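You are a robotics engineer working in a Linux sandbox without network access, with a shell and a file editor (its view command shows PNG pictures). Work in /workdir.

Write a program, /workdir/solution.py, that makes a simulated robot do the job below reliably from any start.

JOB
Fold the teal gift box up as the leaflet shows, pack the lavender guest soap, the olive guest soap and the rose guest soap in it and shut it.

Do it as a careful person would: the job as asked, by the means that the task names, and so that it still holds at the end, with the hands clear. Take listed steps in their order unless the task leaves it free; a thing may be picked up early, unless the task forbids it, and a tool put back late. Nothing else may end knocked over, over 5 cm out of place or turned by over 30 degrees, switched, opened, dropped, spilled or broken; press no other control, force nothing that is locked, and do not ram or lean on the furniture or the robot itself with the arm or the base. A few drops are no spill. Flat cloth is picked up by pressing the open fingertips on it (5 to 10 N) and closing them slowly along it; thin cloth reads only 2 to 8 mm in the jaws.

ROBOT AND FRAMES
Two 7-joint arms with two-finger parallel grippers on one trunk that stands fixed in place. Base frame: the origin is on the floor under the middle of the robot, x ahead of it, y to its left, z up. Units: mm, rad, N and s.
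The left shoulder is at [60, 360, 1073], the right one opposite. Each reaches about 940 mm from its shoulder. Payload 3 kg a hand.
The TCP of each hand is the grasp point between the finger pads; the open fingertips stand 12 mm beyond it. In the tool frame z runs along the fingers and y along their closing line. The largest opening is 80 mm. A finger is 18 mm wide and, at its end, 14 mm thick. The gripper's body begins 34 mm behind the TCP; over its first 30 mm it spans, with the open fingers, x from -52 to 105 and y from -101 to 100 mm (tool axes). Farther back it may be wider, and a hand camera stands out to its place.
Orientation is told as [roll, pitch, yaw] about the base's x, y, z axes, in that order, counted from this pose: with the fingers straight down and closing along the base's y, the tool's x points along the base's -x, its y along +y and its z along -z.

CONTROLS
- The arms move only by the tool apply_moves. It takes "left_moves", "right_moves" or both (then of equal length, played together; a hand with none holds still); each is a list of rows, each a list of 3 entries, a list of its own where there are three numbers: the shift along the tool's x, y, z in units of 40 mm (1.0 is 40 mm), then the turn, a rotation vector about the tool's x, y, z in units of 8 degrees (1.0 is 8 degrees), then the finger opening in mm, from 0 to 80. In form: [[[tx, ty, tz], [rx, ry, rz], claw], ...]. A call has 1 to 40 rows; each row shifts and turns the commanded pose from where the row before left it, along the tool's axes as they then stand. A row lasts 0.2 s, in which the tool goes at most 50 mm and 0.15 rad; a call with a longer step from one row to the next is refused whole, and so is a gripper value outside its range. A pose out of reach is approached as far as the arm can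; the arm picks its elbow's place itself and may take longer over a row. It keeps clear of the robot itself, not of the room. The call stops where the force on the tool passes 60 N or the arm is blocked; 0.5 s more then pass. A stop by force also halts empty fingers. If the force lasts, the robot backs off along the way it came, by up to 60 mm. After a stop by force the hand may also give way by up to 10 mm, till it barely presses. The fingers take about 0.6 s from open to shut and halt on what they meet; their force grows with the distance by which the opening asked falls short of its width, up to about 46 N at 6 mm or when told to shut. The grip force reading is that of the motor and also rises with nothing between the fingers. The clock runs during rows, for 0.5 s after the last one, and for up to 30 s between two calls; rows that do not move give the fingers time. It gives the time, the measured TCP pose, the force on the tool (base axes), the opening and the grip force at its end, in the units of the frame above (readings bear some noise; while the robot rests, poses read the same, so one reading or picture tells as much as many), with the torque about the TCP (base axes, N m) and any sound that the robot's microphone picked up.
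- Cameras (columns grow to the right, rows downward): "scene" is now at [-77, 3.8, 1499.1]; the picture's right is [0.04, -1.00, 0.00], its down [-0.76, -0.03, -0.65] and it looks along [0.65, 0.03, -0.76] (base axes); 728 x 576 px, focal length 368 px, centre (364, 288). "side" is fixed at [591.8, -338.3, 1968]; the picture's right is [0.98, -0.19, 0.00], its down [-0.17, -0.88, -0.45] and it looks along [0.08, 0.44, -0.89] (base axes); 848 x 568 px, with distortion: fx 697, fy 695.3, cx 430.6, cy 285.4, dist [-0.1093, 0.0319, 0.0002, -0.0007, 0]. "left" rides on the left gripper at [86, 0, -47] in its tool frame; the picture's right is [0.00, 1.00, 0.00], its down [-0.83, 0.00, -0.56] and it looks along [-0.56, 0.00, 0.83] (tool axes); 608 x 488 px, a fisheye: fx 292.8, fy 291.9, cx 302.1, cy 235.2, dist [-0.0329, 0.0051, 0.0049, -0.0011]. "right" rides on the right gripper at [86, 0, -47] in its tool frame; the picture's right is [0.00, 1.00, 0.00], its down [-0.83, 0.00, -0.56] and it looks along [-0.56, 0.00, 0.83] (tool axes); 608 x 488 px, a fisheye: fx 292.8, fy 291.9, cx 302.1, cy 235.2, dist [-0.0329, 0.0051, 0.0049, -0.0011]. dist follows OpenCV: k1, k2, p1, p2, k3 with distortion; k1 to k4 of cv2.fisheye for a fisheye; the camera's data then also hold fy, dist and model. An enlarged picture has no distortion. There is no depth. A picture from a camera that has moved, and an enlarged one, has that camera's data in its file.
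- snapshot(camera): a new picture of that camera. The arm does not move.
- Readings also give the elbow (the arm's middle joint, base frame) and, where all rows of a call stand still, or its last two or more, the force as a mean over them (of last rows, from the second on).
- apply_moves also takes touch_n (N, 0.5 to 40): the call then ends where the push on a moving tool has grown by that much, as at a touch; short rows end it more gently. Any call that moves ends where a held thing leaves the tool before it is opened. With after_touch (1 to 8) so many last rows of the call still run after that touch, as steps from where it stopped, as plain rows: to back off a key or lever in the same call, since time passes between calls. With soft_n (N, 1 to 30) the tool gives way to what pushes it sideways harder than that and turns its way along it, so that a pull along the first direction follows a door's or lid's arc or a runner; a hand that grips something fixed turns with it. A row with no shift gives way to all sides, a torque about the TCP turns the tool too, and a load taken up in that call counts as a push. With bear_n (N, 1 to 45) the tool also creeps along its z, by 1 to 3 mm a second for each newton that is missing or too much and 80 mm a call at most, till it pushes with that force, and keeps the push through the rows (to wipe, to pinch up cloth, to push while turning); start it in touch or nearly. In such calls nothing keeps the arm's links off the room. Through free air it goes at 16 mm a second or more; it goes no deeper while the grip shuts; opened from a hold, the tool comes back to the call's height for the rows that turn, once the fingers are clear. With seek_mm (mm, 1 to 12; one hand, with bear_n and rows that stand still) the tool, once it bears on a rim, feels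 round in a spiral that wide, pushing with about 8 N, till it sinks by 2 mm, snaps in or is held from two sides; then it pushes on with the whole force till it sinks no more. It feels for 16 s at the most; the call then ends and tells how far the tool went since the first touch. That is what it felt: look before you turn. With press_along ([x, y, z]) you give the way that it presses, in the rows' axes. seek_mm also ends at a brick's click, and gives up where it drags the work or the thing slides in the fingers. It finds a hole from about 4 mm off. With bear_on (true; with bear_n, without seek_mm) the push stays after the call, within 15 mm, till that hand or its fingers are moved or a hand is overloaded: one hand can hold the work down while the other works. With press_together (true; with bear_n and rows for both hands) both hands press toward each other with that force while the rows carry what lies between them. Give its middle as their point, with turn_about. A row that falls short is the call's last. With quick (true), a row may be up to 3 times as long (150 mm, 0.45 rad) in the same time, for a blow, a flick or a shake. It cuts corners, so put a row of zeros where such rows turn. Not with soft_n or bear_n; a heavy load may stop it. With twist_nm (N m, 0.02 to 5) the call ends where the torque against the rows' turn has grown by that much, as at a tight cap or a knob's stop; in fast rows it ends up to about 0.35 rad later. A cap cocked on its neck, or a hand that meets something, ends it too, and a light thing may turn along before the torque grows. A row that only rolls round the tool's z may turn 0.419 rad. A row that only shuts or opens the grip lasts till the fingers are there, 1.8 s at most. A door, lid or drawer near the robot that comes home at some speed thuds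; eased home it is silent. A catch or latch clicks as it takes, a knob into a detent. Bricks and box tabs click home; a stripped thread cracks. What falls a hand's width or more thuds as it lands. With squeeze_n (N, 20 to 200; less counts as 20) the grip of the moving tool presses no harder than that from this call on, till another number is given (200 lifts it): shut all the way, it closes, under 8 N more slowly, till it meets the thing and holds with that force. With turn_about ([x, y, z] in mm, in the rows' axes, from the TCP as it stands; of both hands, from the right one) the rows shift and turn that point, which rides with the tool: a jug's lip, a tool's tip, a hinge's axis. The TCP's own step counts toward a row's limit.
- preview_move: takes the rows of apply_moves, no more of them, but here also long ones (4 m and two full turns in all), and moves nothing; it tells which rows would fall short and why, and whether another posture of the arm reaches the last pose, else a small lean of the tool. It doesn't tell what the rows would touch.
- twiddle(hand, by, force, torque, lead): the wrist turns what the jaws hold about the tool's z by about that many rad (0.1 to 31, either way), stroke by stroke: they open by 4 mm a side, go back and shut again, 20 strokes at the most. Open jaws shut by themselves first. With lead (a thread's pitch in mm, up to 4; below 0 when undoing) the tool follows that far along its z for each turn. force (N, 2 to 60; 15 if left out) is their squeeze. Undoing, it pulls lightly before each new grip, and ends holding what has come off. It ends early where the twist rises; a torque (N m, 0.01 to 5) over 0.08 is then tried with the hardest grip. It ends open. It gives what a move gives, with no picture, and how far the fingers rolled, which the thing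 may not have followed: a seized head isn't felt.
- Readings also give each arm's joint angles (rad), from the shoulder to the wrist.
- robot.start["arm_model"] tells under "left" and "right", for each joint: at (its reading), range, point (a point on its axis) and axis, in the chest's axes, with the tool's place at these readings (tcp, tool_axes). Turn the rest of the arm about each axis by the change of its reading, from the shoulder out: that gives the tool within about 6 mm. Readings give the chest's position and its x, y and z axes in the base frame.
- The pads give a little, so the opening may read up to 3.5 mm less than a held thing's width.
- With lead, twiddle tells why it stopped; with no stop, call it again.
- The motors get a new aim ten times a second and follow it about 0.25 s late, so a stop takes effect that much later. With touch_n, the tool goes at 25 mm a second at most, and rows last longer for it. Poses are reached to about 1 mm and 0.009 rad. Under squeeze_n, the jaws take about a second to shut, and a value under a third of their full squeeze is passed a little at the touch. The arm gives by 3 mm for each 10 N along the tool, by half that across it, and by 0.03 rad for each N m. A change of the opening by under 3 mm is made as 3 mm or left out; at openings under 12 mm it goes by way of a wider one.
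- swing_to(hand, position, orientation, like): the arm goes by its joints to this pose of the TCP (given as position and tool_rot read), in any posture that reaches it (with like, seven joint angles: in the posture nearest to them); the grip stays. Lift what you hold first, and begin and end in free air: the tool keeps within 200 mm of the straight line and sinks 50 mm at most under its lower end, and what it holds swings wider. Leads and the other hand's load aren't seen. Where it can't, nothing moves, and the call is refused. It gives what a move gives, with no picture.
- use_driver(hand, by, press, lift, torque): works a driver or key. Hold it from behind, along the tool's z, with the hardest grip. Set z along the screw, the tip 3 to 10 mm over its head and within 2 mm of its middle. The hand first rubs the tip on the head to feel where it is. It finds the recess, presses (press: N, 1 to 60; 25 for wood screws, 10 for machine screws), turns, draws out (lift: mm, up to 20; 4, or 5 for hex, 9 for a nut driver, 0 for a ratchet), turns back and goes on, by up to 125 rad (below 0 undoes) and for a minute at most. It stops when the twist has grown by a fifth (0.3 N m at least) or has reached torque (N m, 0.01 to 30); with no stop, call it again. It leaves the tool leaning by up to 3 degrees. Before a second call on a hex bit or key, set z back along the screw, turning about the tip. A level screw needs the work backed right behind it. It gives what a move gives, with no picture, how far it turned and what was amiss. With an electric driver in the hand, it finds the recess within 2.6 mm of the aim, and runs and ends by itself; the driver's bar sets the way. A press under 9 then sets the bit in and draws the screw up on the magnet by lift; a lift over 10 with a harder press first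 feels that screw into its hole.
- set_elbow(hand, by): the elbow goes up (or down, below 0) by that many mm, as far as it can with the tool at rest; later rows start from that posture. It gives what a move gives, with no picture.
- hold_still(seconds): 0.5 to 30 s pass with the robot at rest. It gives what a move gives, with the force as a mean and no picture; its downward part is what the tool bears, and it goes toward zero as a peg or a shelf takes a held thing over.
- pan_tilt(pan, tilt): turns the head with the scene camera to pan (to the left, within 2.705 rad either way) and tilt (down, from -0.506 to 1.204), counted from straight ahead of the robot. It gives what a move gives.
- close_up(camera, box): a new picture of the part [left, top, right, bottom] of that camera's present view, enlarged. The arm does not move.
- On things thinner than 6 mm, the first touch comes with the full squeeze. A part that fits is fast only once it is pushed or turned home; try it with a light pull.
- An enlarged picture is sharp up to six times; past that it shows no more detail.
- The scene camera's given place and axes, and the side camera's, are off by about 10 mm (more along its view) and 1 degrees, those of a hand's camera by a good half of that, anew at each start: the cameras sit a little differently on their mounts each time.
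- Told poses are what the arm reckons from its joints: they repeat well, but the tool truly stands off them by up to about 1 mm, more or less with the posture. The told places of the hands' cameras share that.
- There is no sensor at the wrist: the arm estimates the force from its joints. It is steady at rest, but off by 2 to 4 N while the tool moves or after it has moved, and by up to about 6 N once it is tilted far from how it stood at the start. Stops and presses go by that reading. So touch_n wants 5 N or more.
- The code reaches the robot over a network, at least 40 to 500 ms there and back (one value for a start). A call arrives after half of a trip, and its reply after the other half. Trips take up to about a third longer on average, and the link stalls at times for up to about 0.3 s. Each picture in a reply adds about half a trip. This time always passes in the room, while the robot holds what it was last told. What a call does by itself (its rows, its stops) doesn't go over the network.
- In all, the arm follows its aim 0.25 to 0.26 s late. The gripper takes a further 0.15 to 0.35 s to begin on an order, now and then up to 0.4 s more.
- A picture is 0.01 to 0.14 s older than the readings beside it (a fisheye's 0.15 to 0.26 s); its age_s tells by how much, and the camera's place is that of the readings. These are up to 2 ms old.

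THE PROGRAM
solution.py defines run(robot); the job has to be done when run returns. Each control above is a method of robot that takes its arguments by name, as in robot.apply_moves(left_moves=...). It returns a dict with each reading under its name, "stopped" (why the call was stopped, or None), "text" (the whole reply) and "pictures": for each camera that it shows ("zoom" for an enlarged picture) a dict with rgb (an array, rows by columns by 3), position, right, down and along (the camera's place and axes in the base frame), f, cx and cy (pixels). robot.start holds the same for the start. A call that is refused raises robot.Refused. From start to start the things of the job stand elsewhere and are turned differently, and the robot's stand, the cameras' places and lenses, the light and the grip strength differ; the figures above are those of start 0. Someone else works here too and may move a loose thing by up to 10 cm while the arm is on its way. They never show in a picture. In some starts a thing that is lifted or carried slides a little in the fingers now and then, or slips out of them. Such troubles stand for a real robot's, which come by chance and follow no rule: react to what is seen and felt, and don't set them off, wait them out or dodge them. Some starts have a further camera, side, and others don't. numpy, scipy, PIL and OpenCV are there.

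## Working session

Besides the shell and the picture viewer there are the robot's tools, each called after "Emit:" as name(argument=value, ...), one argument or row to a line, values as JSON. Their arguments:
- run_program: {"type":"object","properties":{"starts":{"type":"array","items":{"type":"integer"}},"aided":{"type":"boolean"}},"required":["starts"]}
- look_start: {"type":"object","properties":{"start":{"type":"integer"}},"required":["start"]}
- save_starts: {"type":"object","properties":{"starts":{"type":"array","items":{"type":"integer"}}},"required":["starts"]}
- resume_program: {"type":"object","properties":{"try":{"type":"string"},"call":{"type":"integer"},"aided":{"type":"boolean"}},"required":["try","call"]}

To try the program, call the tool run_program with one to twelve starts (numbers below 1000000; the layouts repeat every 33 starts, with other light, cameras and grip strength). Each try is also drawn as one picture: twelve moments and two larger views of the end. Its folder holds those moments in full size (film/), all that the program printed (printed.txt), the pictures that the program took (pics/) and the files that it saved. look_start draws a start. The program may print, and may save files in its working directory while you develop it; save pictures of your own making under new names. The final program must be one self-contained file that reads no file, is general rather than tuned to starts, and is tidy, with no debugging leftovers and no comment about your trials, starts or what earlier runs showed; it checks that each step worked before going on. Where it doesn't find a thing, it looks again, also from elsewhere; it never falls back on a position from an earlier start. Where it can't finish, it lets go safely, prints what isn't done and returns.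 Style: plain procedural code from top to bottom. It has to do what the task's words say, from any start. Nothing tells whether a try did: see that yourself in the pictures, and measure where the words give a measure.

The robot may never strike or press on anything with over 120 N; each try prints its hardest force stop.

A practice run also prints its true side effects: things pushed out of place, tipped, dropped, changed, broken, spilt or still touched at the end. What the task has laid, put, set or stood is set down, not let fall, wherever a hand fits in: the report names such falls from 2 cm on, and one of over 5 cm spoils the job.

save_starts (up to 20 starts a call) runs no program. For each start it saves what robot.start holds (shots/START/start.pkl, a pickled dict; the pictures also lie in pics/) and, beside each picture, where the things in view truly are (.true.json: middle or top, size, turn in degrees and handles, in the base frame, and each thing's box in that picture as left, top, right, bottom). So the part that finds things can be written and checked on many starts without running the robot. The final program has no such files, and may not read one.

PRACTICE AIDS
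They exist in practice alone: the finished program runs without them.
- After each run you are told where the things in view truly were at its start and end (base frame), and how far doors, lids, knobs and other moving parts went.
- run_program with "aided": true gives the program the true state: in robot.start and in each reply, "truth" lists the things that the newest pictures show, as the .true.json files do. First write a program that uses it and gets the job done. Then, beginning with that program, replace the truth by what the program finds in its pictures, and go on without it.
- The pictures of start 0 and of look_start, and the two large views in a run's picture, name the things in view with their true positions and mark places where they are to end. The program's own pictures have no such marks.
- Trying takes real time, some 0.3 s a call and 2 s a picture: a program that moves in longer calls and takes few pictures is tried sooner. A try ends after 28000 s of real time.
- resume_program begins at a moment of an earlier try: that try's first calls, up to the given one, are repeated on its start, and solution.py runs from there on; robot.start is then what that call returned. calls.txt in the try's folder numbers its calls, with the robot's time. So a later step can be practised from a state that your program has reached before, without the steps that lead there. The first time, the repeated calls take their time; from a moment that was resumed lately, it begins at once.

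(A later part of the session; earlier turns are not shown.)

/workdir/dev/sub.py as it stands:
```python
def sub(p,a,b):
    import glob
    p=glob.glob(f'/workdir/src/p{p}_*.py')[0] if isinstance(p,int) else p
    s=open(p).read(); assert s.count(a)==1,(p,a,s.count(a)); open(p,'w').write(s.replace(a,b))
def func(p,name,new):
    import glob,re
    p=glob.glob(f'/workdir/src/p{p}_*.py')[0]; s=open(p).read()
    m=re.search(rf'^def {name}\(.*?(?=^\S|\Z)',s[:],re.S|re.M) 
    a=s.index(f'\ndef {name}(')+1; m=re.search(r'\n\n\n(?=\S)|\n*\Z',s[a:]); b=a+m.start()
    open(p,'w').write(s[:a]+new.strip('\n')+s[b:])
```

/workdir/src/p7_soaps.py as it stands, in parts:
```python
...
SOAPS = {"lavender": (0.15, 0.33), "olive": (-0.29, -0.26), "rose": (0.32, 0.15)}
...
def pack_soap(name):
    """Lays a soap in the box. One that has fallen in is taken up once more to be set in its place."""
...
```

```bash
cd /workdir && cat src/p7_soaps.py src/p8_run.py src/tail.py; cat b.sh r.sh x.sh l.sh
```

```text
# ---------------------------------------------------------------- the soaps

# Tints are the logarithms of red and of blue over green.
SOAPS = {"lavender": (0.15, 0.33), "olive": (-0.29, -0.26), "rose": (0.32, 0.15)}
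SURROUNDINGS = [(0.17, -0.25), (0.18, -0.5), (0, 0), (-0.67, 0), (-0.35, 0)]  # wood, grey things and the box
SOAP_SIZES = [(60, 36, 21), (60, 21, 36)]
BOARD_THICKNESS = 10


def soap_middle(soap):
    return np.array([soap[key] for key in "xyz"])


def soap_faces(soap):
    pose = frame(soap_middle(soap), soap["yaw"] * UP)
    half = np.array(soap["size"]) / 2 - 0.7  # its edges are rounded
    ring = np.array([(1, -1, 0), (1, 1, 0), (-1, 1, 0), (-1, -1, 0)])
    top, bottom = carried(pose, (ring + UP) * half), carried(pose, (ring - UP) * half)
    return [top, bottom[::-1]] + [np.array([bottom[k - 1], bottom[k], top[k], top[k - 1]]) for k in range(4)]


def in_box(point):
    return (abs(carried(np.linalg.inv(ground_frame()), point)[:2]) < (90, 52)).all()


def tints(view):
    """The tint of each pixel of a view, and that of the table in it."""
    tint = np.log((view.rgb[..., ::2] + 4) / (view.rgb[..., 1:2] + 4))
    bare = MAP_CORNER + CELL * np.argwhere((S.inside > 30) & (S.room > 60))[::5, ::-1]
    pixels = project(view, np.insert(bare.astype(float), 2, S.box["z"], -1))[None]
    colours = sample(view.rgb, pixels, 0)
    seen = (colours.min(-1) > 30) & (tealness(colours) < 0)
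    return tint, np.median(sample(tint, pixels, 0)[seen], 0) if seen.any() else SURROUNDINGS[0]


def true_tints(view):
    """A view's tints without its camera's colour cast. The whole room, as the scene camera shows it, is grey."""
    (room, table), (tint, table_here) = tints(S.scene), tints(view)
    return tint - table_here + table - np.median(room, (0, 1))


def likeness(tint, name, colour):
    """Above zero where a tint is nearer to this soap's colour than to any other."""
    others = SURROUNDINGS + [SOAPS[other_name] for other_name in SOAPS if other_name != name]
    return (np.min([length(tint - rival) for rival in others], 0) - length(tint - colour)).astype(np.float32)


def spot_soap(view, name):
    """The soap as a view shows it, or None."""
    tint, best = true_tints(view), (0, None)
    patches = broad_parts((likeness(tint, name, SOAPS[name]) > 0) & (view.rgb.max(-1) > 40), 5)
    _, labels, stats, centres = cv2.connectedComponentsWithStats(patches)
    for label in 1 + np.argsort(-stats[1:, cv2.CC_STAT_AREA])[:8]:
        middle = seen_at(view, centres[label], S.box["z"] + 20)
        area = stats[label, cv2.CC_STAT_AREA] * scale(view, middle) ** 2
        if not 700 < area < 6000 or mapped(S.inside, middle[:2]) < -20:
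            continue
        field = likeness(tint, name, np.median(tint[labels == label], 0))
        ground = S.box["z"] + (CARD if in_box(middle) else BOARD_THICKNESS)
        for size, yaw in product(SOAP_SIZES, range(0, 180, 45)):
            soap = dict(zip("xyz", seen_at(view, centres[label], ground + size[2] / 2)), yaw=yaw, size=size)
            height = [] if view.camera == "scene" else [(soap, "z", 3)]
            score = fit(view, field, partial(soap_faces, soap), place_unknowns(soap) + height, 16)
            score += overlap(view, soap_faces(soap), labels == label) - 0.05 * SOAP_SIZES.index(size)
            best = max(best, (score - (1.0 if in_box(middle) else 1.25), soap), key=lambda trial: trial[0])
    return best[1]


def soap_views(name):
    """Close views of the table, from where the soap was last seen outward, and then views from the hands."""
    park(*HANDS)
    tiles = np.mgrid[450:1000:250, -750:800:250].reshape(2, -1).T
    tiles = tiles[mapped(S.inside, tiles) > -100]
    last = soap_middle(S.soaps[name])[:2] if name in S.soaps else box_place()[:2]
    for tile in [last] + sorted(tiles, key=lambda tile: length(tile - last)):
        yield close_up(np.array([[*tile, S.box["z"]]]), 210)
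    for beside_box in ((0, 0, 0), (150, -60, 0), (0, -150, 0)):
        yield view_from_above("right", carried(ground_frame(), beside_box), turn=90, height=200)
    yield from (view for view in views_of_the_table() if view.camera != "scene")


def find_soap(name):
    for view in soap_views(name):
        soap = spot_soap(view, name)
        if soap:
            S.soaps[name] = soap
            return soap_middle(soap)
    raise Stuck(f"the {name} soap is not to be seen")


def arm_stretch(hand, pose):
    """The distance from the shoulder to the wrist."""
    out = carried(pose, (0, 0, -207)) - [*SHOULDER[hand], S.read["chest position"][2]]
    return np.hypot(out @ pose[:3, 2], length(out @ pose[:3, :2]) - 88)


def crowding(pose, opening, points):
    """How far these points reach into the hand or into a margin round it."""
    x, y, z = carried(np.linalg.inv(pose), points).T
    behind_tips = TIP[2] - z
    thickness = np.interp(behind_tips, [0, 34], [FINGER_THICKNESS, 25.5])
    fingers = [FINGER_HALF_WIDTH - abs(x), opening / 2 + thickness - abs(y), behind_tips]
    palm = [35 - abs(x), 102 - abs(y), behind_tips - 46]
    camera = [81 - abs(x - 29), 45 - abs(y), behind_tips - 46]
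    return max(0, 4 + np.min([fingers, palm, camera], 1).max())


def choose_grasp(name, hands):
    """The grasp on a soap that keeps clearest of other things and is as upright as the arm's reach allows."""
    soap, grasps = S.soaps[name], []
    faces = box_faces() + [soap_faces(S.soaps[other_name])[0] for other_name in S.soaps if other_name != name]
    edges = np.vstack([np.linspace(face, np.roll(face, 1, 0), 20).reshape(-1, 3) for face in faces])
    edges = edges[np.argsort(length(edges - soap_middle(soap)))[:1500]]
    for turn, lean, sideways, gap in product((-90, 90, 0, 180), range(-8, 41, 4), range(-12, 13, 4), (20, 9)):
        width, depth = soap["size"][:2] if turn % 180 else soap["size"][1::-1]
        height = max(8 - soap["size"][2] / 2, soap["size"][2] / 2 - 16) + abs(lean) / 12
        pose, opening = spot(height * UP, attitude(0, (-lean, sideways)), width + gap,
                             within=frame(soap_middle(soap), (soap["yaw"] + turn) * UP))
        cost = abs(lean) + 2 * abs(sideways) + 12 * crowding(pose, opening, edges) - 2.5 * width - gap
        for hand in hands:
            stretch, twist = arm_stretch(hand, pose), abs(wrist_turn(hand, pose))
            strain = 5 * max(0, stretch - 698) + 5 * max(0, twist - 150) + twist / 60 + stretch / 50
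            grasps.append(SimpleNamespace(cost=cost + strain, hand=hand, pose=pose, opening=opening, lean=lean,
                                          size=(depth, width, soap["size"][2])))
    return min(grasps, key=lambda grasp: grasp.cost)


def short_of(grasp, distance, opening=None):
    return grasp.pose @ frame((0, 0, -distance)), grasp.opening if opening is None else opening


def holds(grasp):
    return abs(S.read[grasp.hand + "_gripper_width"] - grasp.size[1]) < 17 < S.read[grasp.hand + "_gripper_width"]


def take_soap(name):
    """Looks at the soap from close by and takes it."""
    for _ in range(4):
        grasp = choose_grasp(name, HANDS)
        park(other(grasp.hand))
        travel(grasp.hand, short_of(grasp, 90, 80))
        soap = spot_soap(snapshot(grasp.hand), name)
        if soap is None:
            break
        earlier, S.soaps[name] = grasp, soap
        grasp = choose_grasp(name, [grasp.hand])
        if length(grasp.pose[:3, 3] - earlier.pose[:3, 3]) > 25:
            continue
        travel(grasp.hand, short_of(grasp, 70), 70)
        go(grasp.hand, short_of(grasp, 45))
        if not move(grasp.hand, short_of(grasp, 0), step=5, touch_n=8):
            move(grasp.hand, shifted(grasp.hand, 2 * UP))
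            if length(tool(grasp.hand)[:3, 3] - grasp.pose[:3, 3]) > 8:
                raise Stuck(f"the fingers did not get down beside the {name} soap")
        grip(grasp.hand, 0)
        if not holds(grasp):
            raise Stuck(f"the fingers did not get the {name} soap")
        grasp.middle = carried(np.linalg.inv(tool(grasp.hand)), soap_middle(soap)) * [1, 0, 1]
        return grasp
    raise Stuck(f"the {name} soap is not where it was seen")


def free_place(name, half_width):
    """The x in the box at which a soap keeps clear of the other soaps, and of the sides where the wings go."""
    places = np.arange(half_width - 80, 81 - half_width)
    gaps = [np.full(len(places), 8)]
    for other_name, soap in S.soaps.items():
        if other_name != name and in_box(soap_middle(soap)):
            x = carried(np.linalg.inv(ground_frame()), soap_faces(soap)[0])[:, 0]
            gaps.append(np.maximum(x.min() - places, places - x.max()) - half_width)
    return places[np.argmax(np.min(gaps, 0) - np.maximum(abs(places) - 44, 0) / 5 + places / 100)]


def lay_soap(name, grasp):
    """Carries the held soap low over the front wall and sets it down in the box."""
    def over(heading, height):
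        return spot((x, 4, height), attitude(heading), 0, grasp.middle)

    # A soap that was taken at a slant comes down on one edge and settles away from the camera.
    hand, lean, (half_width, _, half_height) = grasp.hand, grasp.lean, np.array(grasp.size) / 2
    x = free_place(name, half_width) - half_width * (1 - cos(lean)) * np.sign(lean) - half_height * sin(lean)
    hang = half_height * cos(lean) + half_width * abs(sin(lean))
    low = RIM + hang + 10
    go(hand, (tool(hand) @ frame((0, 0, -30)), 0), step=10)
    behind_box = where(hand)[1] > 30
    travel(hand, over(heading_of(tool(hand)[:3, 0]) - S.box["yaw"], low), None if behind_box else low)
    travel(hand, over(180, low), RIM)
    if not holds(grasp):
        raise Stuck(f"the {name} soap slipped out of the fingers")
    move(hand, over(180, CARD + hang - 1), step=4, touch_n=10)
    if not holds(grasp) or where(hand, grasp.middle)[2] > hang + 30:
        raise Stuck(f"the {name} soap was not set down in the box")
    grip(hand, min(80, S.read[hand + "_gripper_width"] + 7))
    rise(hand, 85)


def pack_soap(name):
    """Lays a soap in the box. One that has fallen in is taken up once more to be set in its place."""
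    for other_name in SOAPS.keys() - S.soaps.keys():
        find_soap(other_name)
    if in_box(find_soap(name)):
        if name in S.settled:
            return
        S.settled.add(name)
    S.unchecked = {"back wall": BACK_BEND}
    grasp = take_soap(name)
    try:
        lay_soap(name, grasp)
    except Stuck:
        if holds(grasp):
            travel(grasp.hand, short_of(grasp, 90, 0))
            move(grasp.hand, short_of(grasp, 0, 0), step=5, touch_n=8)
        raise
    S.settled.add(name)
    look()
    if not in_box(find_soap(name)):
        raise Stuck(f"the {name} soap is not in the box")


# ---------------------------------------------------------------- the job

def let_go():
    """Opens the hands where they are and draws them back."""
    for hand in sorted(HANDS, key=lambda hand: length(S.read[hand + "_ft_force"])):
        S.aim[hand] = tool(hand)
        width = S.read[hand + "_gripper_width"]
        if width > S.opening[hand] + 30:
            move(hand, shifted(hand, -where(hand)[2] * UP), step=4, touch_n=8)
        if width > S.opening[hand] + 2:
            grip(hand, min(80, width + 20))
        if where(hand)[2] < 170:
            move(hand, (tool(hand) @ frame((0, 0, -45)), S.opening[hand]), step=10)
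            rise(hand, 120)


def attempt(step, *arguments):
    """Does a step, and where that fails lets go, looks at the box again and starts the step anew."""
    for tries_left in (3, 2, 1, 0):
        try:
            if tries_left < 3 and step is not survey:
                look()
            return step(*arguments)
        except (Stuck, S.robot.Refused) as trouble:
            print(f"{step.__name__}: {trouble}")
            let_go()
            if tries_left == 0:
                raise


def run(robot):
    S.robot, S.read = robot, robot.start
    S.clicks, S.unchecked, S.soaps, S.settled = 0, {}, {}, set()
    S.aim = {hand: tool(hand) for hand in HANDS}
    S.opening = dict.fromkeys(HANDS, 80)
    S.box = dict.fromkeys([*PANELS, "x", "y", "yaw", "tipped"], 0.0)
    S.box["z"] = min(tool(hand)[2, 3] for hand in HANDS) - 240
    steps = [("finding the flat box", survey), ("bringing it within reach", place_blank)]
    steps += [(f"folding the {hand} side", fold_side, hand) for hand in HANDS]
    steps += [(f"folding the {hand} ears", fold_ears, hand) for hand in HANDS]
    steps += [("rolling the front wall", roll_front), ("turning the box", bring_tray, FOR_LID),
              ("folding the back wall", fold_back_wall)]
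    steps += [("folding a wing", fold_wing, hand) for hand in HANDS]
    steps += [("folding the flap", fold_flap), ("standing the box on its floor", stand_tray)]
    steps += [(f"packing the {name} soap", pack_soap, name) for name in SOAPS]
    steps += [("shutting the lid", shut_lid)]
    for number, (_, *step) in enumerate(steps):
        try:
            attempt(*step)
        except (Stuck, robot.Refused):
            print("Not done:", ", ".join(words for words, *_ in steps[number:]))
            return
    print("The box is folded, packed and shut.")


import sys as _sys, time as _time, pickle as _pickle, traceback as _tb
np.set_printoptions(suppress=True,precision=1,linewidth=200)
ABBR={"left side":"LS","right side":"RS","left front ear":"LFE","right front ear":"RFE","left back ear":"LBE","right back ear":"RBE","front wall":"FW","wall top":"WT","inner wall":"IW","back wall":"BW","lid":"LID","left lid wing":"LW","right lid wing":"RW","lid flap":"FL"}
TR={}; SHOWN={}
def log(*a):
    with open('log.txt','a') as f: print(*a,file=f)
class Spy:
    def __init__(s,r): s.r=r; s.start=r.start; s.Refused=r.Refused; s.n=0; s.t=0
    def __getattr__(s,name):
        def call(**kw):
            fs=[f.name for f in _tb.extract_stack()][:-1]; fs=fs[len(fs)-fs[::-1].index('run'):]
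            try: r=getattr(s.r,name)(**kw)
            except s.Refused as e: log('## REFUSED',s.n,name,e); raise
            s.n+=1; s.t=r.get('clock',s.t)
            for t in r.get('truth') or []: TR[t['name'].replace('teal gift box','box')]=t
            now={a:round(TR['box '+k]['now']) for k,a in ABBR.items() if 'box '+k in TR}
            for k,t in TR.items():
                if k=='box' or 'soap' in k: now[k[:4]]=(*[round(v) for v in t['centre']],round(t['yaw']),round(t.get('tilt',0)))
            ch=[k for k in now if k not in SHOWN or np.abs(np.subtract(now[k],SHOWN[k])).max()>1]; SHOWN.update({k:now[k] for k in ch})
            o=[f'{s.n} t{s.t:.0f}','/'.join(f for f in fs if f not in('play','move','go','<genexpr>','<listcomp>','attempt','stage','_run'))[-40:]]
            if 'left_position' in r and hasattr(S,'box'):
                S.read=r
                for h in HANDS:
                    if h+'_moves' in kw: o+=[h[0].upper(),where(h),'F',np.round(ground_frame()[:3,:3].T@r[h+'_ft_force']).astype(int),f"g{r[h+'_gripper_width']:.1f}"]
            if r.get('stopped'): o+=['touch' if 'as much as was asked' in r['stopped'] else 'STOP:'+r['stopped'][26:150]]
            o+=['SHORT:'+l.split('can: ')[-1][:110] for l in r['text'].split('\n') if 'out of reach' in l]
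            if name=='swing_to': o+=['swing',kw['hand'],np.array(r[kw['hand']+'_joint angles'])]
            if r.get('heard'): o+=['HEARD',r['heard']]
            with open('text.txt','a') as f: print(s.n,[l for l in r['text'].split('\n') if not l.startswith(('left_','right_','chest','head','clock')) or 'joint a' in l or 'elbow' in l],file=f)
            log(*o,*[f'{k}={now[k]}'.replace(' ','') for k in ch]); return r
        return call
def cmp(tag):
    if 'box' not in TR: return log('##',tag,S.robot.n,box_place(),' '.join(f"{a}={S.box[k.replace('lid ','')]:.0f}" for k,a in ABBR.items()))
    T=TR['box']; c=carried(tray_frame(),[0,0,1.5])
    log('##',tag,S.robot.n,f't{S.robot.t:.0f}',np.round(box_place()),'err',np.array([*(c-T['centre']),wrap(S.box['yaw']-T['yaw'])]),' '.join(f"{a}={S.box[k.replace('lid ','')]:.0f}/{TR['box '+k]['now']:.0f}" for k,a in ABBR.items() if 'box '+k in TR and (k.replace('lid ','') in S.unchecked or abs(S.box[k.replace('lid ','')]+S.box['tipped']*(a=='BW')-TR['box '+k]['now'])>8)))
_rc=read_creases; _bs=box_is_seen; LQ=[]
def read_creases(view,panels):
    q=_rc(view,panels); LQ.append((q,view)); return q
def box_is_seen():
    LQ.clear(); q=_bs(); view=LQ[0][1]; cmp('look '+'/'.join(f'{a:.2f}' for a,_ in LQ)+(f" tip{S.box['tipped']:.0f}" if S.box['tipped'] else ''))
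    im=view.rgb.astype(np.uint8); _pickle.dump((SimpleNamespace(**{**vars(view),'rgb':im}),dict(S.box),S.mount,TR),open(f'look{S.robot.n:03d}.pkl','wb'))
    for f in box_faces(): cv2.polylines(im,[np.round(project(view,f)).astype(np.int32)],True,(255,255,0))
    cv2.imwrite(f'look{S.robot.n:03d}.jpg',im[...,::-1]); return q
def keep(): _pickle.dump({k:(SimpleNamespace(**{**vars(v),'rgb':v.rgb.astype(np.uint8)}) if k=='scene' else v) for k,v in vars(S).items() if k not in('robot','read')},open(f'state{S.robot.n:03d}.pkl','wb'))
_ss=spot_soap
def spot_soap(view,name):
    r=_ss(view,name); t=TR.get(name+' guest soap')
    if not r: log('## soap',name,view.camera,'none')
    if r:
        log('## soap',name,view.camera,np.round([r[k] for k in 'xyz']),r['size'][1],*(['err',np.array([r[k] for k in 'xyz'])-t['centre'],round(wrap(r['yaw']-t['yaw'],180),1)] if t else []))
    if 1:
        im=view.rgb.astype(np.uint8); _pickle.dump((SimpleNamespace(**{**vars(view),'rgb':im}),dict(S.box),S.mount,TR),open(f'soap{S.robot.n:03d}.pkl','wb'))
    return r
_at=attempt; FIRST=0; LAST=99; NSTEP=[0]
def attempt(step,*a):
    NSTEP[0]+=1
    if NSTEP[0]==FIRST: vars(S).update(STATE); S.scene=snapshot('scene'); wait(0.5)
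    if not FIRST<=NSTEP[0]<=LAST: return
    _at(step,*a); keep(); log('## done',NSTEP[0],step.__name__,S.robot.n,f't{S.robot.t:.0f}')
_print=print
def print(*a,**k):
    if not k: log('## PRINT',*a)
    _print(*a,**k)
_run=run; N0=0
def run(robot):
    spy=Spy(robot); spy.n=N0; _run(spy)
#!/bin/bash
cd /workdir; cat src/p*.py src/tail.py src/$1.py > solution.py; python -c "import ast;ast.parse(open('solution.py').read())"; date
#!/bin/bash
# r.sh try-folder first-step [last-step] ['extra statements']   (resumes after the step before first-step)
cd /workdir; python - "$@" <<'F'
import sys,zlib,re
d,first=sys.argv[1],int(sys.argv[2]); last=int(sys.argv[3]) if len(sys.argv)>3 else 99
n=int(re.search(rf'## done {first-1} \w+ (\d+)',open(f'runs/{d}/log.txt').read())[1])
z=zlib.compress(open(f'runs/{d}/state{n:03d}.pkl','rb').read())
open('src/m2.py','w').write(f"STATE=_pickle.loads(__import__('zlib').decompress({z!r})); FIRST={first}; LAST={last}; N0={n}\n"+(sys.argv[4] if len(sys.argv)>4 else '')+'\n')
print('resume',d,n)
F
./b.sh m2
#!/bin/bash
# x.sh try-folder state-number call-number 'statements'
cd /workdir; python - "$@" <<'F'
import sys,zlib,textwrap
d,n,c=sys.argv[1],int(sys.argv[2]),int(sys.argv[3])
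z=zlib.compress(open(f'runs/{d}/state{n:03d}.pkl','rb').read())
open('src/m2.py','w').write(f"STATE=_pickle.loads(__import__('zlib').decompress({z!r}))\ndef run(robot):\n    vars(S).update(STATE); S.robot=Spy(robot); S.robot.n={c}; wait(0.5); S.aim={{h:tool(h) for h in HANDS}}; S.opening={{h:min(80,S.read[h+'_gripper_width']) for h in HANDS}}\n"+textwrap.indent(sys.argv[4],'    ')+'\n')
F
./b.sh m2
#!/bin/bash
sed -E 's/^([0-9]+) t[0-9]+ ([a-z_]+\/)*/\1 /; s/  */ /g; s/\[ /[/g' | cut -c1-${1:-150}
```

View /workdir/start0/pics/000_scene.png

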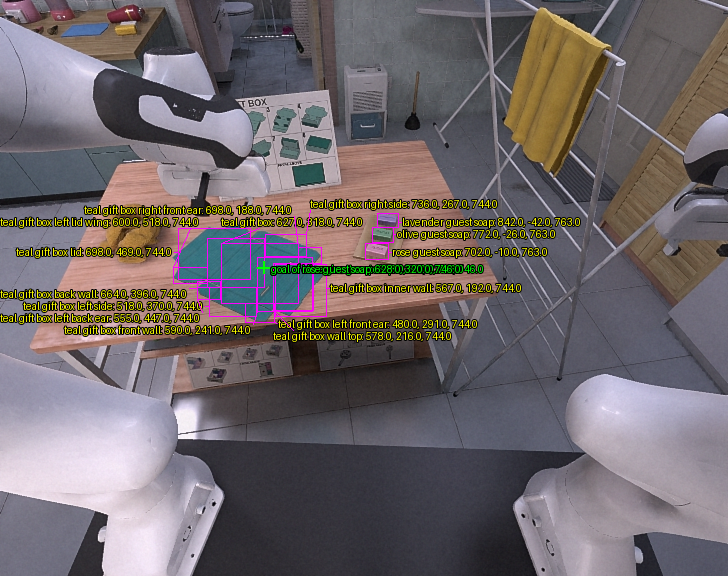

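```bash
cd /workdir && ./b.sh m1 && ls runs | tail -5 && ls dev && cat dev/sub.py
```

```text
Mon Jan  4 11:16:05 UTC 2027
040_start4
041_start4
042_start4
043_start4
044_start4
c1.py
e1.py
e10.py
e11.py
e12.py
e13.py
e14.py
e15.py
e16.py
e17.py
e18.py
e2.py
e3.py
e4.py
e5.py
e6.py
e7.py
e8.py
e9.py
fold0.py
fold1.py
ld.py
lib0.py
lib1.py
mont.py
r1.py
r2.py
r3.py
sub.py
t1.py
t10.py
t11.py
t2.py
t3.py
t4.py
t5.py
t6.py
t7.py
t8.py
t9.py
two.py
def sub(p,a,b):
    import glob
    p=glob.glob(f'/workdir/src/p{p}_*.py')[0] if isinstance(p,int) else p
    s=open(p).read(); assert s.count(a)==1,(p,a,s.count(a)); open(p,'w').write(s.replace(a,b))
def func(p,name,new):
    import glob,re
    p=glob.glob(f'/workdir/src/p{p}_*.py')[0]; s=open(p).read()
    m=re.search(rf'^def {name}\(.*?(?=^\S|\Z)',s[:],re.S|re.M) 
    a=s.index(f'\ndef {name}(')+1; m=re.search(r'\n\n\n(?=\S)|\n*\Z',s[a:]); b=a+m.start()
    open(p,'w').write(s[:a]+new.strip('\n')+s[b:])
```

```bash
cd /workdir && python - <<'F'
exec(open('dev/sub.py').read())
func(7,'holds','''
def holds(grasp):
    width = S.read[grasp.hand + "_gripper_width"]
    return width > 17 and abs(width - grasp.size[1]) < 17
''')
s=open('src/p7_soaps.py').read()
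open('src/p7_soaps.py','w').write(s.rstrip('\n')+'''


def check_soaps():
    for name in SOAPS:
        pack_soap(name)
''')
sub(8,'steps += [("shutting the lid", shut_lid)]','steps += [("checking that all soaps are in", check_soaps), ("shutting the lid", shut_lid)]')
F
for f in src/p*.py; do echo $f; head -c 3 $f | xxd | head -1; tail -c 4 $f | xxd; done; ./b.sh m1
```

```text
src/p1_base.py
src/p2_vision.py
src/p3_table.py
src/p4_look.py
src/p5_walls.py
src/p6_lid.py
src/p7_soaps.py
src/p8_run.py
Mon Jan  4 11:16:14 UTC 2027bash: xxd: command not found
bash: xxd: command not found
bash: xxd: command not found
bash: xxd: command not found
bash: xxd: command not found
bash: xxd: command not found
bash: xxd: command not found
bash: xxd: command not found
bash: xxd: command not found
bash: xxd: command not found
bash: xxd: command not found
bash: xxd: command not found
bash: xxd: command not found
bash: xxd: command not found
bash: xxd: command not found
bash: xxd: command not found
```

Emit:
run_program(
  starts=[7,47,0,3],
  aided=true,
)

```text
start 7: the program ran to its end; ended at 985 s after 415 calls; force stops 0; side effects: none; picture: runs/045_start7/film.png
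truly, at the start (base frame, mm): teal gift box middle [696.0, 344.0, 750.0], turned 43.0 degrees; lavender guest soap middle [761.0, -45.0, 769.0], turned 19.0 degrees; teal gift box inside top [695.0, 345.0, 751.0], turned 43.0 degrees; olive guest soap middle [741.0, 25.0, 769.0], turned 16.0 degrees; rose guest soap middle [721.0, 94.0, 769.0], turned 13.0 degrees; teal gift box left lid wing middle [501.0, 392.0, 750.0], turned to 0.0 degrees (shut 90.0, open 0.0); teal gift box lid middle [582.0, 465.0, 750.0], turned to -0.0 degrees (shut 90.0, open 0.0); teal gift box lid flap middle [530.0, 520.0, 750.0], turned to 0.0 degrees (shut 90.0, open 0.0); teal gift box back wall middle [637.0, 407.0, 750.0], turned to -0.0 degrees (shut 90.0, open 0.0); teal gift box left back ear middle [550.0, 323.0, 750.0], turned to 0.0 degrees (shut 90.0, open 0.0); teal gift box right lid wing middle [660.0, 542.0, 750.0], turned to 0.0 degrees (shut 90.0, open 0.0); teal gift box left side middle [609.0, 261.0, 750.0], turned to 0.0 degrees (shut 90.0, open 0.0); teal gift box right back ear middle [725.0, 489.0, 750.0], turned to 0.0 degrees (shut 90.0, open 0.0); teal gift box right side middle [784.0, 427.0, 750.0], turned to 0.0 degrees (shut 90.0, open 0.0); hand towel middle [710.0, -305.0, 1181.0], its own corners [[589.0, -321.0, 1053.0], [828.0, -304.0, 1055.0], [823.0, -281.0, 1063.0], [592.0, -309.0, 1064.0]], 6% lying open; teal gift box front wall middle [755.0, 282.0, 750.0], turned to -0.0 degrees (shut 90.0, open 0.0)
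truly, at the end (base frame, mm): teal gift box middle [549.0, 170.0, 750.0], turned 3.0 degrees; lavender guest soap middle [589.0, 175.0, 762.0], turned -87.0 degrees; teal gift box inside top [549.0, 171.0, 751.0], turned 3.0 degrees; olive guest soap middle [545.0, 173.0, 762.0], turned 95.0 degrees; rose guest soap middle [502.0, 168.0, 762.0], turned 96.0 degrees; hand towel middle [710.0, -305.0, 1181.0], its own corners [[589.0, -321.0, 1053.0], [828.0, -304.0, 1055.0], [823.0, -281.0, 1063.0], [592.0, -309.0, 1064.0]], 6% lying open; teal gift box left back ear middle [476.0, 224.0, 774.0], turned to 89.5 degrees (shut 90.0, open 0.0); teal gift box back wall middle [545.0, 232.0, 774.0], turned to 87.4 degrees (shut 90.0, open 0.0); teal gift box left lid wing middle [459.0, 169.0, 781.0], turned to 97.9 degrees (shut 90.0, open 0.0); teal gift box left side middle [452.0, 164.0, 774.0], turned to 89.2 degrees (shut 90.0, open 0.0); teal gift box lid middle [548.0, 177.0, 798.0], turned to 92.4 degrees (shut 90.0, open 0.0)
truly, parts that move: teal gift box left lid wing turns from 90 (shut) to 0 (open) degrees: 0 at the start, 0 to 168 on the way, 97.9 at the end; teal gift box lid turns from 90 (shut) to 0 (open) degrees: -0 at the start, -0.8 to 92.4 on the way, 92.4 at the end; teal gift box lid flap turns from 90 (shut) to 0 (open) degrees: 0 at the start, 0 to 120.9 on the way, 87.2 at the end; teal gift box back wall turns from 90 (shut) to 0 (open) degrees: -0 at the start, -0.6 to 90.5 on the way, 87.4 at the end; teal gift box left back ear turns from 90 (shut) to 0 (open) degrees: 0 at the start, -0.3 to 148.8 on the way, 89.5 at the end; teal gift box right lid wing turns from 90 (shut) to 0 (open) degrees: 0 at the start, 0 to 169.2 on the way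, 98.4 at the end; teal gift box left side turns from 90 (shut) to 0 (open) degrees: 0 at the start, 0 to 134.3 on the way, 89.2 at the end; teal gift box right back ear turns from 90 (shut) to 0 (open) degrees: 0 at the start, 0 to 151.1 on the way, 89.3 at the end
roll_front: the right hand did not get where it was sent (stopped in row 5 (right hand): the held thing left the tool; the commanded pose is now the measured one)
The box is folded, packed and shut.

start 47: the program ran to its end; ended at 549 s after 213 calls; force stops 0; side effects: gift box on the floor; picture: runs/045_start47/film.png
truly, at the start (base frame, mm): teal gift box middle [600.0, -25.0, 742.0], turned -34.0 degrees; lavender guest soap middle [562.0, -360.0, 761.0], turned -68.0 degrees; teal gift box inside top [601.0, -23.0, 744.0], turned -34.0 degrees; olive guest soap middle [630.0, -336.0, 761.0], turned -71.0 degrees; rose guest soap middle [698.0, -313.0, 761.0], turned -74.0 degrees; teal gift box back wall middle [648.0, 47.0, 742.0], turned to -0.0 degrees (shut 90.0, open 0.0); teal gift box left side middle [500.0, 42.0, 742.0], turned to 0.0 degrees (shut 90.0, open 0.0); teal gift box left back ear middle [547.0, 113.0, 742.0], turned to 0.0 degrees (shut 90.0, open 0.0); teal gift box front wall middle [553.0, -96.0, 742.0], turned to -0.0 degrees (shut 90.0, open 0.0); teal gift box left front ear middle [452.0, -31.0, 742.0], turned to -0.0 degrees (shut 90.0, open 0.0); teal gift box lid middle [692.0, 114.0, 742.0], turned to -0.0 degrees (shut 90.0, open 0.0); teal gift box wall top middle [538.0, -119.0, 742.0], turned to -0.0 degrees (shut 90.0, open 0.0); teal gift box right side middle [701.0, -91.0, 742.0], turned to 0.0 degrees (shut 90.0, open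 0.0); teal gift box left lid wing middle [603.0, 177.0, 742.0], turned to 0.0 degrees (shut 90.0, open 0.0); teal gift box right back ear middle [748.0, -20.0, 742.0], turned to 0.0 degrees (shut 90.0, open 0.0); teal gift box inner wall middle [523.0, -141.0, 742.0], turned to -0.0 degrees (shut 90.0, open 0.0)
truly, at the end (base frame, mm): teal gift box middle [497.0, -138.0, 2.0], turned 104.0 degrees; lavender guest soap middle [562.0, -360.0, 761.0], turned -68.0 degrees; teal gift box inside top [496.0, -138.0, 4.0], turned 104.0 degrees; olive guest soap middle [630.0, -336.0, 761.0], turned -71.0 degrees; rose guest soap middle [698.0, -313.0, 761.0], turned -74.0 degrees; hand towel middle [512.0, -666.0, 1173.0], its own corners [[393.0, -646.0, 1045.0], [626.0, -698.0, 1047.0], [628.0, -675.0, 1055.0], [398.0, -636.0, 1057.0]], 6% lying open
truly, parts that move: teal gift box back wall turns from 90 (shut) to 0 (open) degrees: -0 at the start, -0.6 to 0.3 on the way, -0.6 at the end; teal gift box left side turns from 90 (shut) to 0 (open) degrees: 0 at the start, 0 to 134.1 on the way, 88 at the end; teal gift box left back ear turns from 90 (shut) to 0 (open) degrees: 0 at the start, 0 to 150.2 on the way, 87.3 at the end; teal gift box front wall turns from 90 (shut) to 0 (open) degrees: -0 at the start, -0 to 91.7 on the way, 86.7 at the end; teal gift box left front ear turns from 90 (shut) to 0 (open) degrees: -0 at the start, -0 to 129.3 on the way, 89.3 at the end; teal gift box lid turns from 90 (shut) to 0 (open) degrees: -0 at the start, -0 to 0.3 on the way, 0.3 at the end; teal gift box wall top turns from 90 (shut) to 0 (open) degrees: -0 at the start, -0 to 98.4 on the way, 64.3 at the end; teal gift box right side turns from 90 (shut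) to 0 (open) degrees: 0 at the start, 0 to 135.1 on the way, 88 at the end
roll_front: the right hand did not get where it was sent (stopped in row 5 (right hand): the held thing left the tool; the commanded pose is now the measured one)
roll_front: the left hand did not get where it was sent (it fell short)
roll_front: the box is not to be seen as it should be
roll_front: the box is not to be seen as it should be
Not done: rolling the front wall, turning the box, folding the back wall, folding a wing, folding a wing, folding the flap, standing the box on its floor, packing the lavender soap, packing the olive soap, packing the rose soap, checking that all soaps are in, shutting the lid

start 0: the program ran to its end; ended at 964 s after 365 calls; force stops 0; side effects: none; picture: runs/045_start0/film.png
truly, at the start (base frame, mm): teal gift box middle [627.0, 318.0, 744.0], turned -25.0 degrees; lavender guest soap middle [842.0, -42.0, 763.0], turned 80.0 degrees; teal gift box inside top [628.0, 320.0, 746.0], turned -25.0 degrees; olive guest soap middle [772.0, -26.0, 763.0], turned 77.0 degrees; rose guest soap middle [702.0, -10.0, 763.0], turned 74.0 degrees; teal gift box left front ear middle [480.0, 291.0, 744.0], turned to -0.0 degrees (shut 90.0, open 0.0); teal gift box left side middle [518.0, 370.0, 744.0], turned to 0.0 degrees (shut 90.0, open 0.0); teal gift box front wall middle [590.0, 241.0, 744.0], turned to -0.0 degrees (shut 90.0, open 0.0); teal gift box wall top middle [578.0, 216.0, 744.0], turned to -0.0 degrees (shut 90.0, open 0.0); teal gift box inner wall middle [567.0, 192.0, 744.0], turned to -0.0 degrees (shut 90.0, open 0.0); teal gift box left back ear middle [555.0, 447.0, 744.0], turned to 0.0 degrees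 (shut 90.0, open 0.0); teal gift box back wall middle [664.0, 396.0, 744.0], turned to -0.0 degrees (shut 90.0, open 0.0); teal gift box right front ear middle [698.0, 188.0, 744.0], turned to -0.0 degrees (shut 90.0, open 0.0); teal gift box right side middle [736.0, 267.0, 744.0], turned to 0.0 degrees (shut 90.0, open 0.0); teal gift box left lid wing middle [600.0, 518.0, 744.0], turned to 0.0 degrees (shut 90.0, open 0.0); teal gift box lid middle [698.0, 469.0, 744.0], turned to -0.0 degrees (shut 90.0, open 0.0)
truly, at the end (base frame, mm): teal gift box middle [590.0, 100.0, 785.0], turned 15.0 degrees; lavender guest soap middle [842.0, -42.0, 763.0], turned 80.0 degrees; teal gift box inside top [590.0, 102.0, 785.0], turned 15.0 degrees; olive guest soap middle [772.0, -26.0, 763.0], turned 77.0 degrees; rose guest soap middle [702.0, -10.0, 763.0], turned 74.0 degrees; teal gift box lid flap middle [533.0, 311.0, 760.0], turned to 52.5 degrees (shut 90.0, open 0.0); teal gift box lid middle [551.0, 245.0, 744.0], turned to -0.3 degrees (shut 90.0, open 0.0); teal gift box right lid wing middle [637.0, 271.0, 762.0], turned to 98.2 degrees (shut 90.0, open 0.0); teal gift box left lid wing middle [465.0, 225.0, 761.0], turned to 100.5 degrees (shut 90.0, open 0.0); teal gift box back wall middle [572.0, 168.0, 744.0], turned to 41.2 degrees (shut 90.0, open 0.0); teal gift box right back ear middle [642.0, 177.0, 764.0], turned to 86.8 degrees (shut 90.0, open 0.0); teal gift box left back ear middle [507.0, 141.0, 763.0], turned to 85.7 degrees (shut 90.0, open 0.0); teal gift box wall top middle [594.0, 87.0, 859.0], turned to 85.6 degrees (shut 90.0, open 0.0); teal gift box right side middle [680.0, 140.0, 803.0], turned to 89.1 degrees (shut 90.0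, open 0.0); teal gift box left side middle [493.0, 90.0, 803.0], turned to 89.1 degrees (shut 90.0, open 0.0); teal gift box inner wall middle [597.0, 75.0, 839.0], turned to 93.5 degrees (shut 90.0, open 0.0)
truly, parts that move: teal gift box left front ear turns from 90 (shut) to 0 (open) degrees: -0 at the start, -2 to 126.5 on the way, 89.6 at the end; teal gift box left side turns from 90 (shut) to 0 (open) degrees: 0 at the start, 0 to 135.3 on the way, 89.1 at the end; teal gift box front wall turns from 90 (shut) to 0 (open) degrees: -0 at the start, -0 to 90.5 on the way, 89.4 at the end; teal gift box wall top turns from 90 (shut) to 0 (open) degrees: -0 at the start, -0.8 to 98.1 on the way, 85.6 at the end; teal gift box inner wall turns from 90 (shut) to 0 (open) degrees: -0 at the start, -0.5 to 112.2 on the way, 93.5 at the end; teal gift box left back ear turns from 90 (shut) to 0 (open) degrees: 0 at the start, -1.9 to 148.1 on the way, 85.7 at the end; teal gift box back wall turns from 90 (shut) to 0 (open) degrees: -0 at the start, -0.6 to 90.6 on the way, 41.2 at the end; teal gift box right front ear turns from 90 (shut) to 0 (open) degrees: -0 at the start, -0.2 to 128.1 on the way, 89.6 at the end
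fold_wing: the left wing did not stay folded
fold_wing: the left wing did not stay folded
stand_tray: the left hand did not get where it was sent (it fell short)
stand_tray: the box is not to be seen as it should be
stand_tray: the fingers did not get the front wall
stand_tray: the fingers did not get the front wall
Not done: standing the box on its floor, packing the lavender soap, packing the olive soap, packing the rose soap, checking that all soaps are in, shutting the lid

start 3: the program ran to its end; ended at 580 s after 214 calls; force stops 0; side effects: gift box left side is still touched; picture: runs/045_start3/film.png
truly, at the start (base frame, mm): teal gift box middle [502.0, -53.0, 750.0], turned -85.0 degrees; lavender guest soap middle [589.0, -343.0, 769.0], turned 93.0 degrees; teal gift box inside top [504.0, -53.0, 751.0], turned -85.0 degrees; olive guest soap middle [517.0, -342.0, 769.0], turned 90.0 degrees; rose guest soap middle [445.0, -341.0, 769.0], turned 87.0 degrees; soap drying board middle [517.0, -342.0, 753.0], turned 90.0 degrees; hand towel middle [384.0, -671.0, 1181.0], its own corners [[267.0, -643.0, 1053.0], [495.0, -712.0, 1055.0], [499.0, -689.0, 1063.0], [273.0, -633.0, 1064.0]], 6% lying open; teal gift box front wall middle [417.0, -60.0, 750.0], turned to -0.0 degrees (shut 90.0, open 0.0); teal gift box wall top middle [389.0, -62.0, 750.0], turned to -0.0 degrees (shut 90.0, open 0.0); teal gift box left side middle [493.0, 67.0, 750.0], turned to 0.0 degrees (shut 90.0, open 0.0); teal gift box back wall middle [588.0, -46.0, 750.0], turned to -0.0 degrees (shut 90.0, open 0.0); teal gift box left front ear middle [405.0, 60.0, 750.0], turned to -0.0 degrees (shut 90.0, open 0.0); teal gift box inner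 wall middle [363.0, -64.0, 750.0], turned to -0.0 degrees (shut 90.0, open 0.0); teal gift box left back ear middle [577.0, 74.0, 750.0], turned to 0.0 degrees (shut 90.0, open 0.0); teal gift box right side middle [512.0, -173.0, 750.0], turned to 0.0 degrees (shut 90.0, open 0.0); teal gift box right front ear middle [425.0, -180.0, 750.0], turned to -0.0 degrees (shut 90.0, open 0.0)
truly, at the end (base frame, mm): teal gift box middle [137.0, -213.0, 116.0], turned -54.0 degrees; lavender guest soap middle [588.0, -347.0, 769.0], turned 91.0 degrees; teal gift box inside top [135.0, -213.0, 115.0], turned -54.0 degrees; olive guest soap middle [517.0, -342.0, 769.0], turned 90.0 degrees; rose guest soap middle [445.0, -341.0, 769.0], turned 87.0 degrees; hand towel middle [384.0, -671.0, 1181.0], its own corners [[267.0, -643.0, 1053.0], [495.0, -712.0, 1055.0], [499.0, -689.0, 1063.0], [273.0, -633.0, 1064.0]], 6% lying open; soap drying board middle [517.0, -342.0, 753.0], turned 90.0 degrees
truly, parts that move: teal gift box front wall turns from 90 (shut) to 0 (open) degrees: -0 at the start, -0 to 92.2 on the way, 86.3 at the end; teal gift box wall top turns from 90 (shut) to 0 (open) degrees: -0 at the start, -0 to 98.5 on the way, 63.9 at the end; teal gift box left side turns from 90 (shut) to 0 (open) degrees: 0 at the start, 0 to 135.2 on the way, 88.1 at the end; teal gift box back wall turns from 90 (shut) to 0 (open) degrees: -0 at the start, -0.7 to 0.7 on the way, 0.5 at the end; teal gift box left front ear turns from 90 (shut) to 0 (open) degrees: -0 at the start, -1.8 to 129.6 on the way, 89.3 at the end; teal gift box inner wall turns from 90 (shut) to 0 (open) degrees: -0 at the start, -0 to 113.6 on the way, 77.9 at the end; teal gift box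 left back ear turns from 90 (shut) to 0 (open) degrees: 0 at the start, -1.8 to 149.7 on the way, 87.2 at the end; teal gift box right side turns from 90 (shut) to 0 (open) degrees: 0 at the start, 0 to 134.4 on the way, 88.1 at the end
fold_side: the left side was not pushed far enough
roll_front: the right hand did not get where it was sent (stopped in row 5 (right hand): the held thing left the tool; the commanded pose is now the measured one)
roll_front: the left hand did not get where it was sent (it fell short)
roll_front: the box is not to be seen as it should be
roll_front: the box is not to be seen as it should be
Not done: rolling the front wall, turning the box, folding the back wall, folding a wing, folding a wing, folding the flap, standing the box on its floor, packing the lavender soap, packing the olive soap, packing the rose soap, checking that all soaps are in, shutting the lid
```

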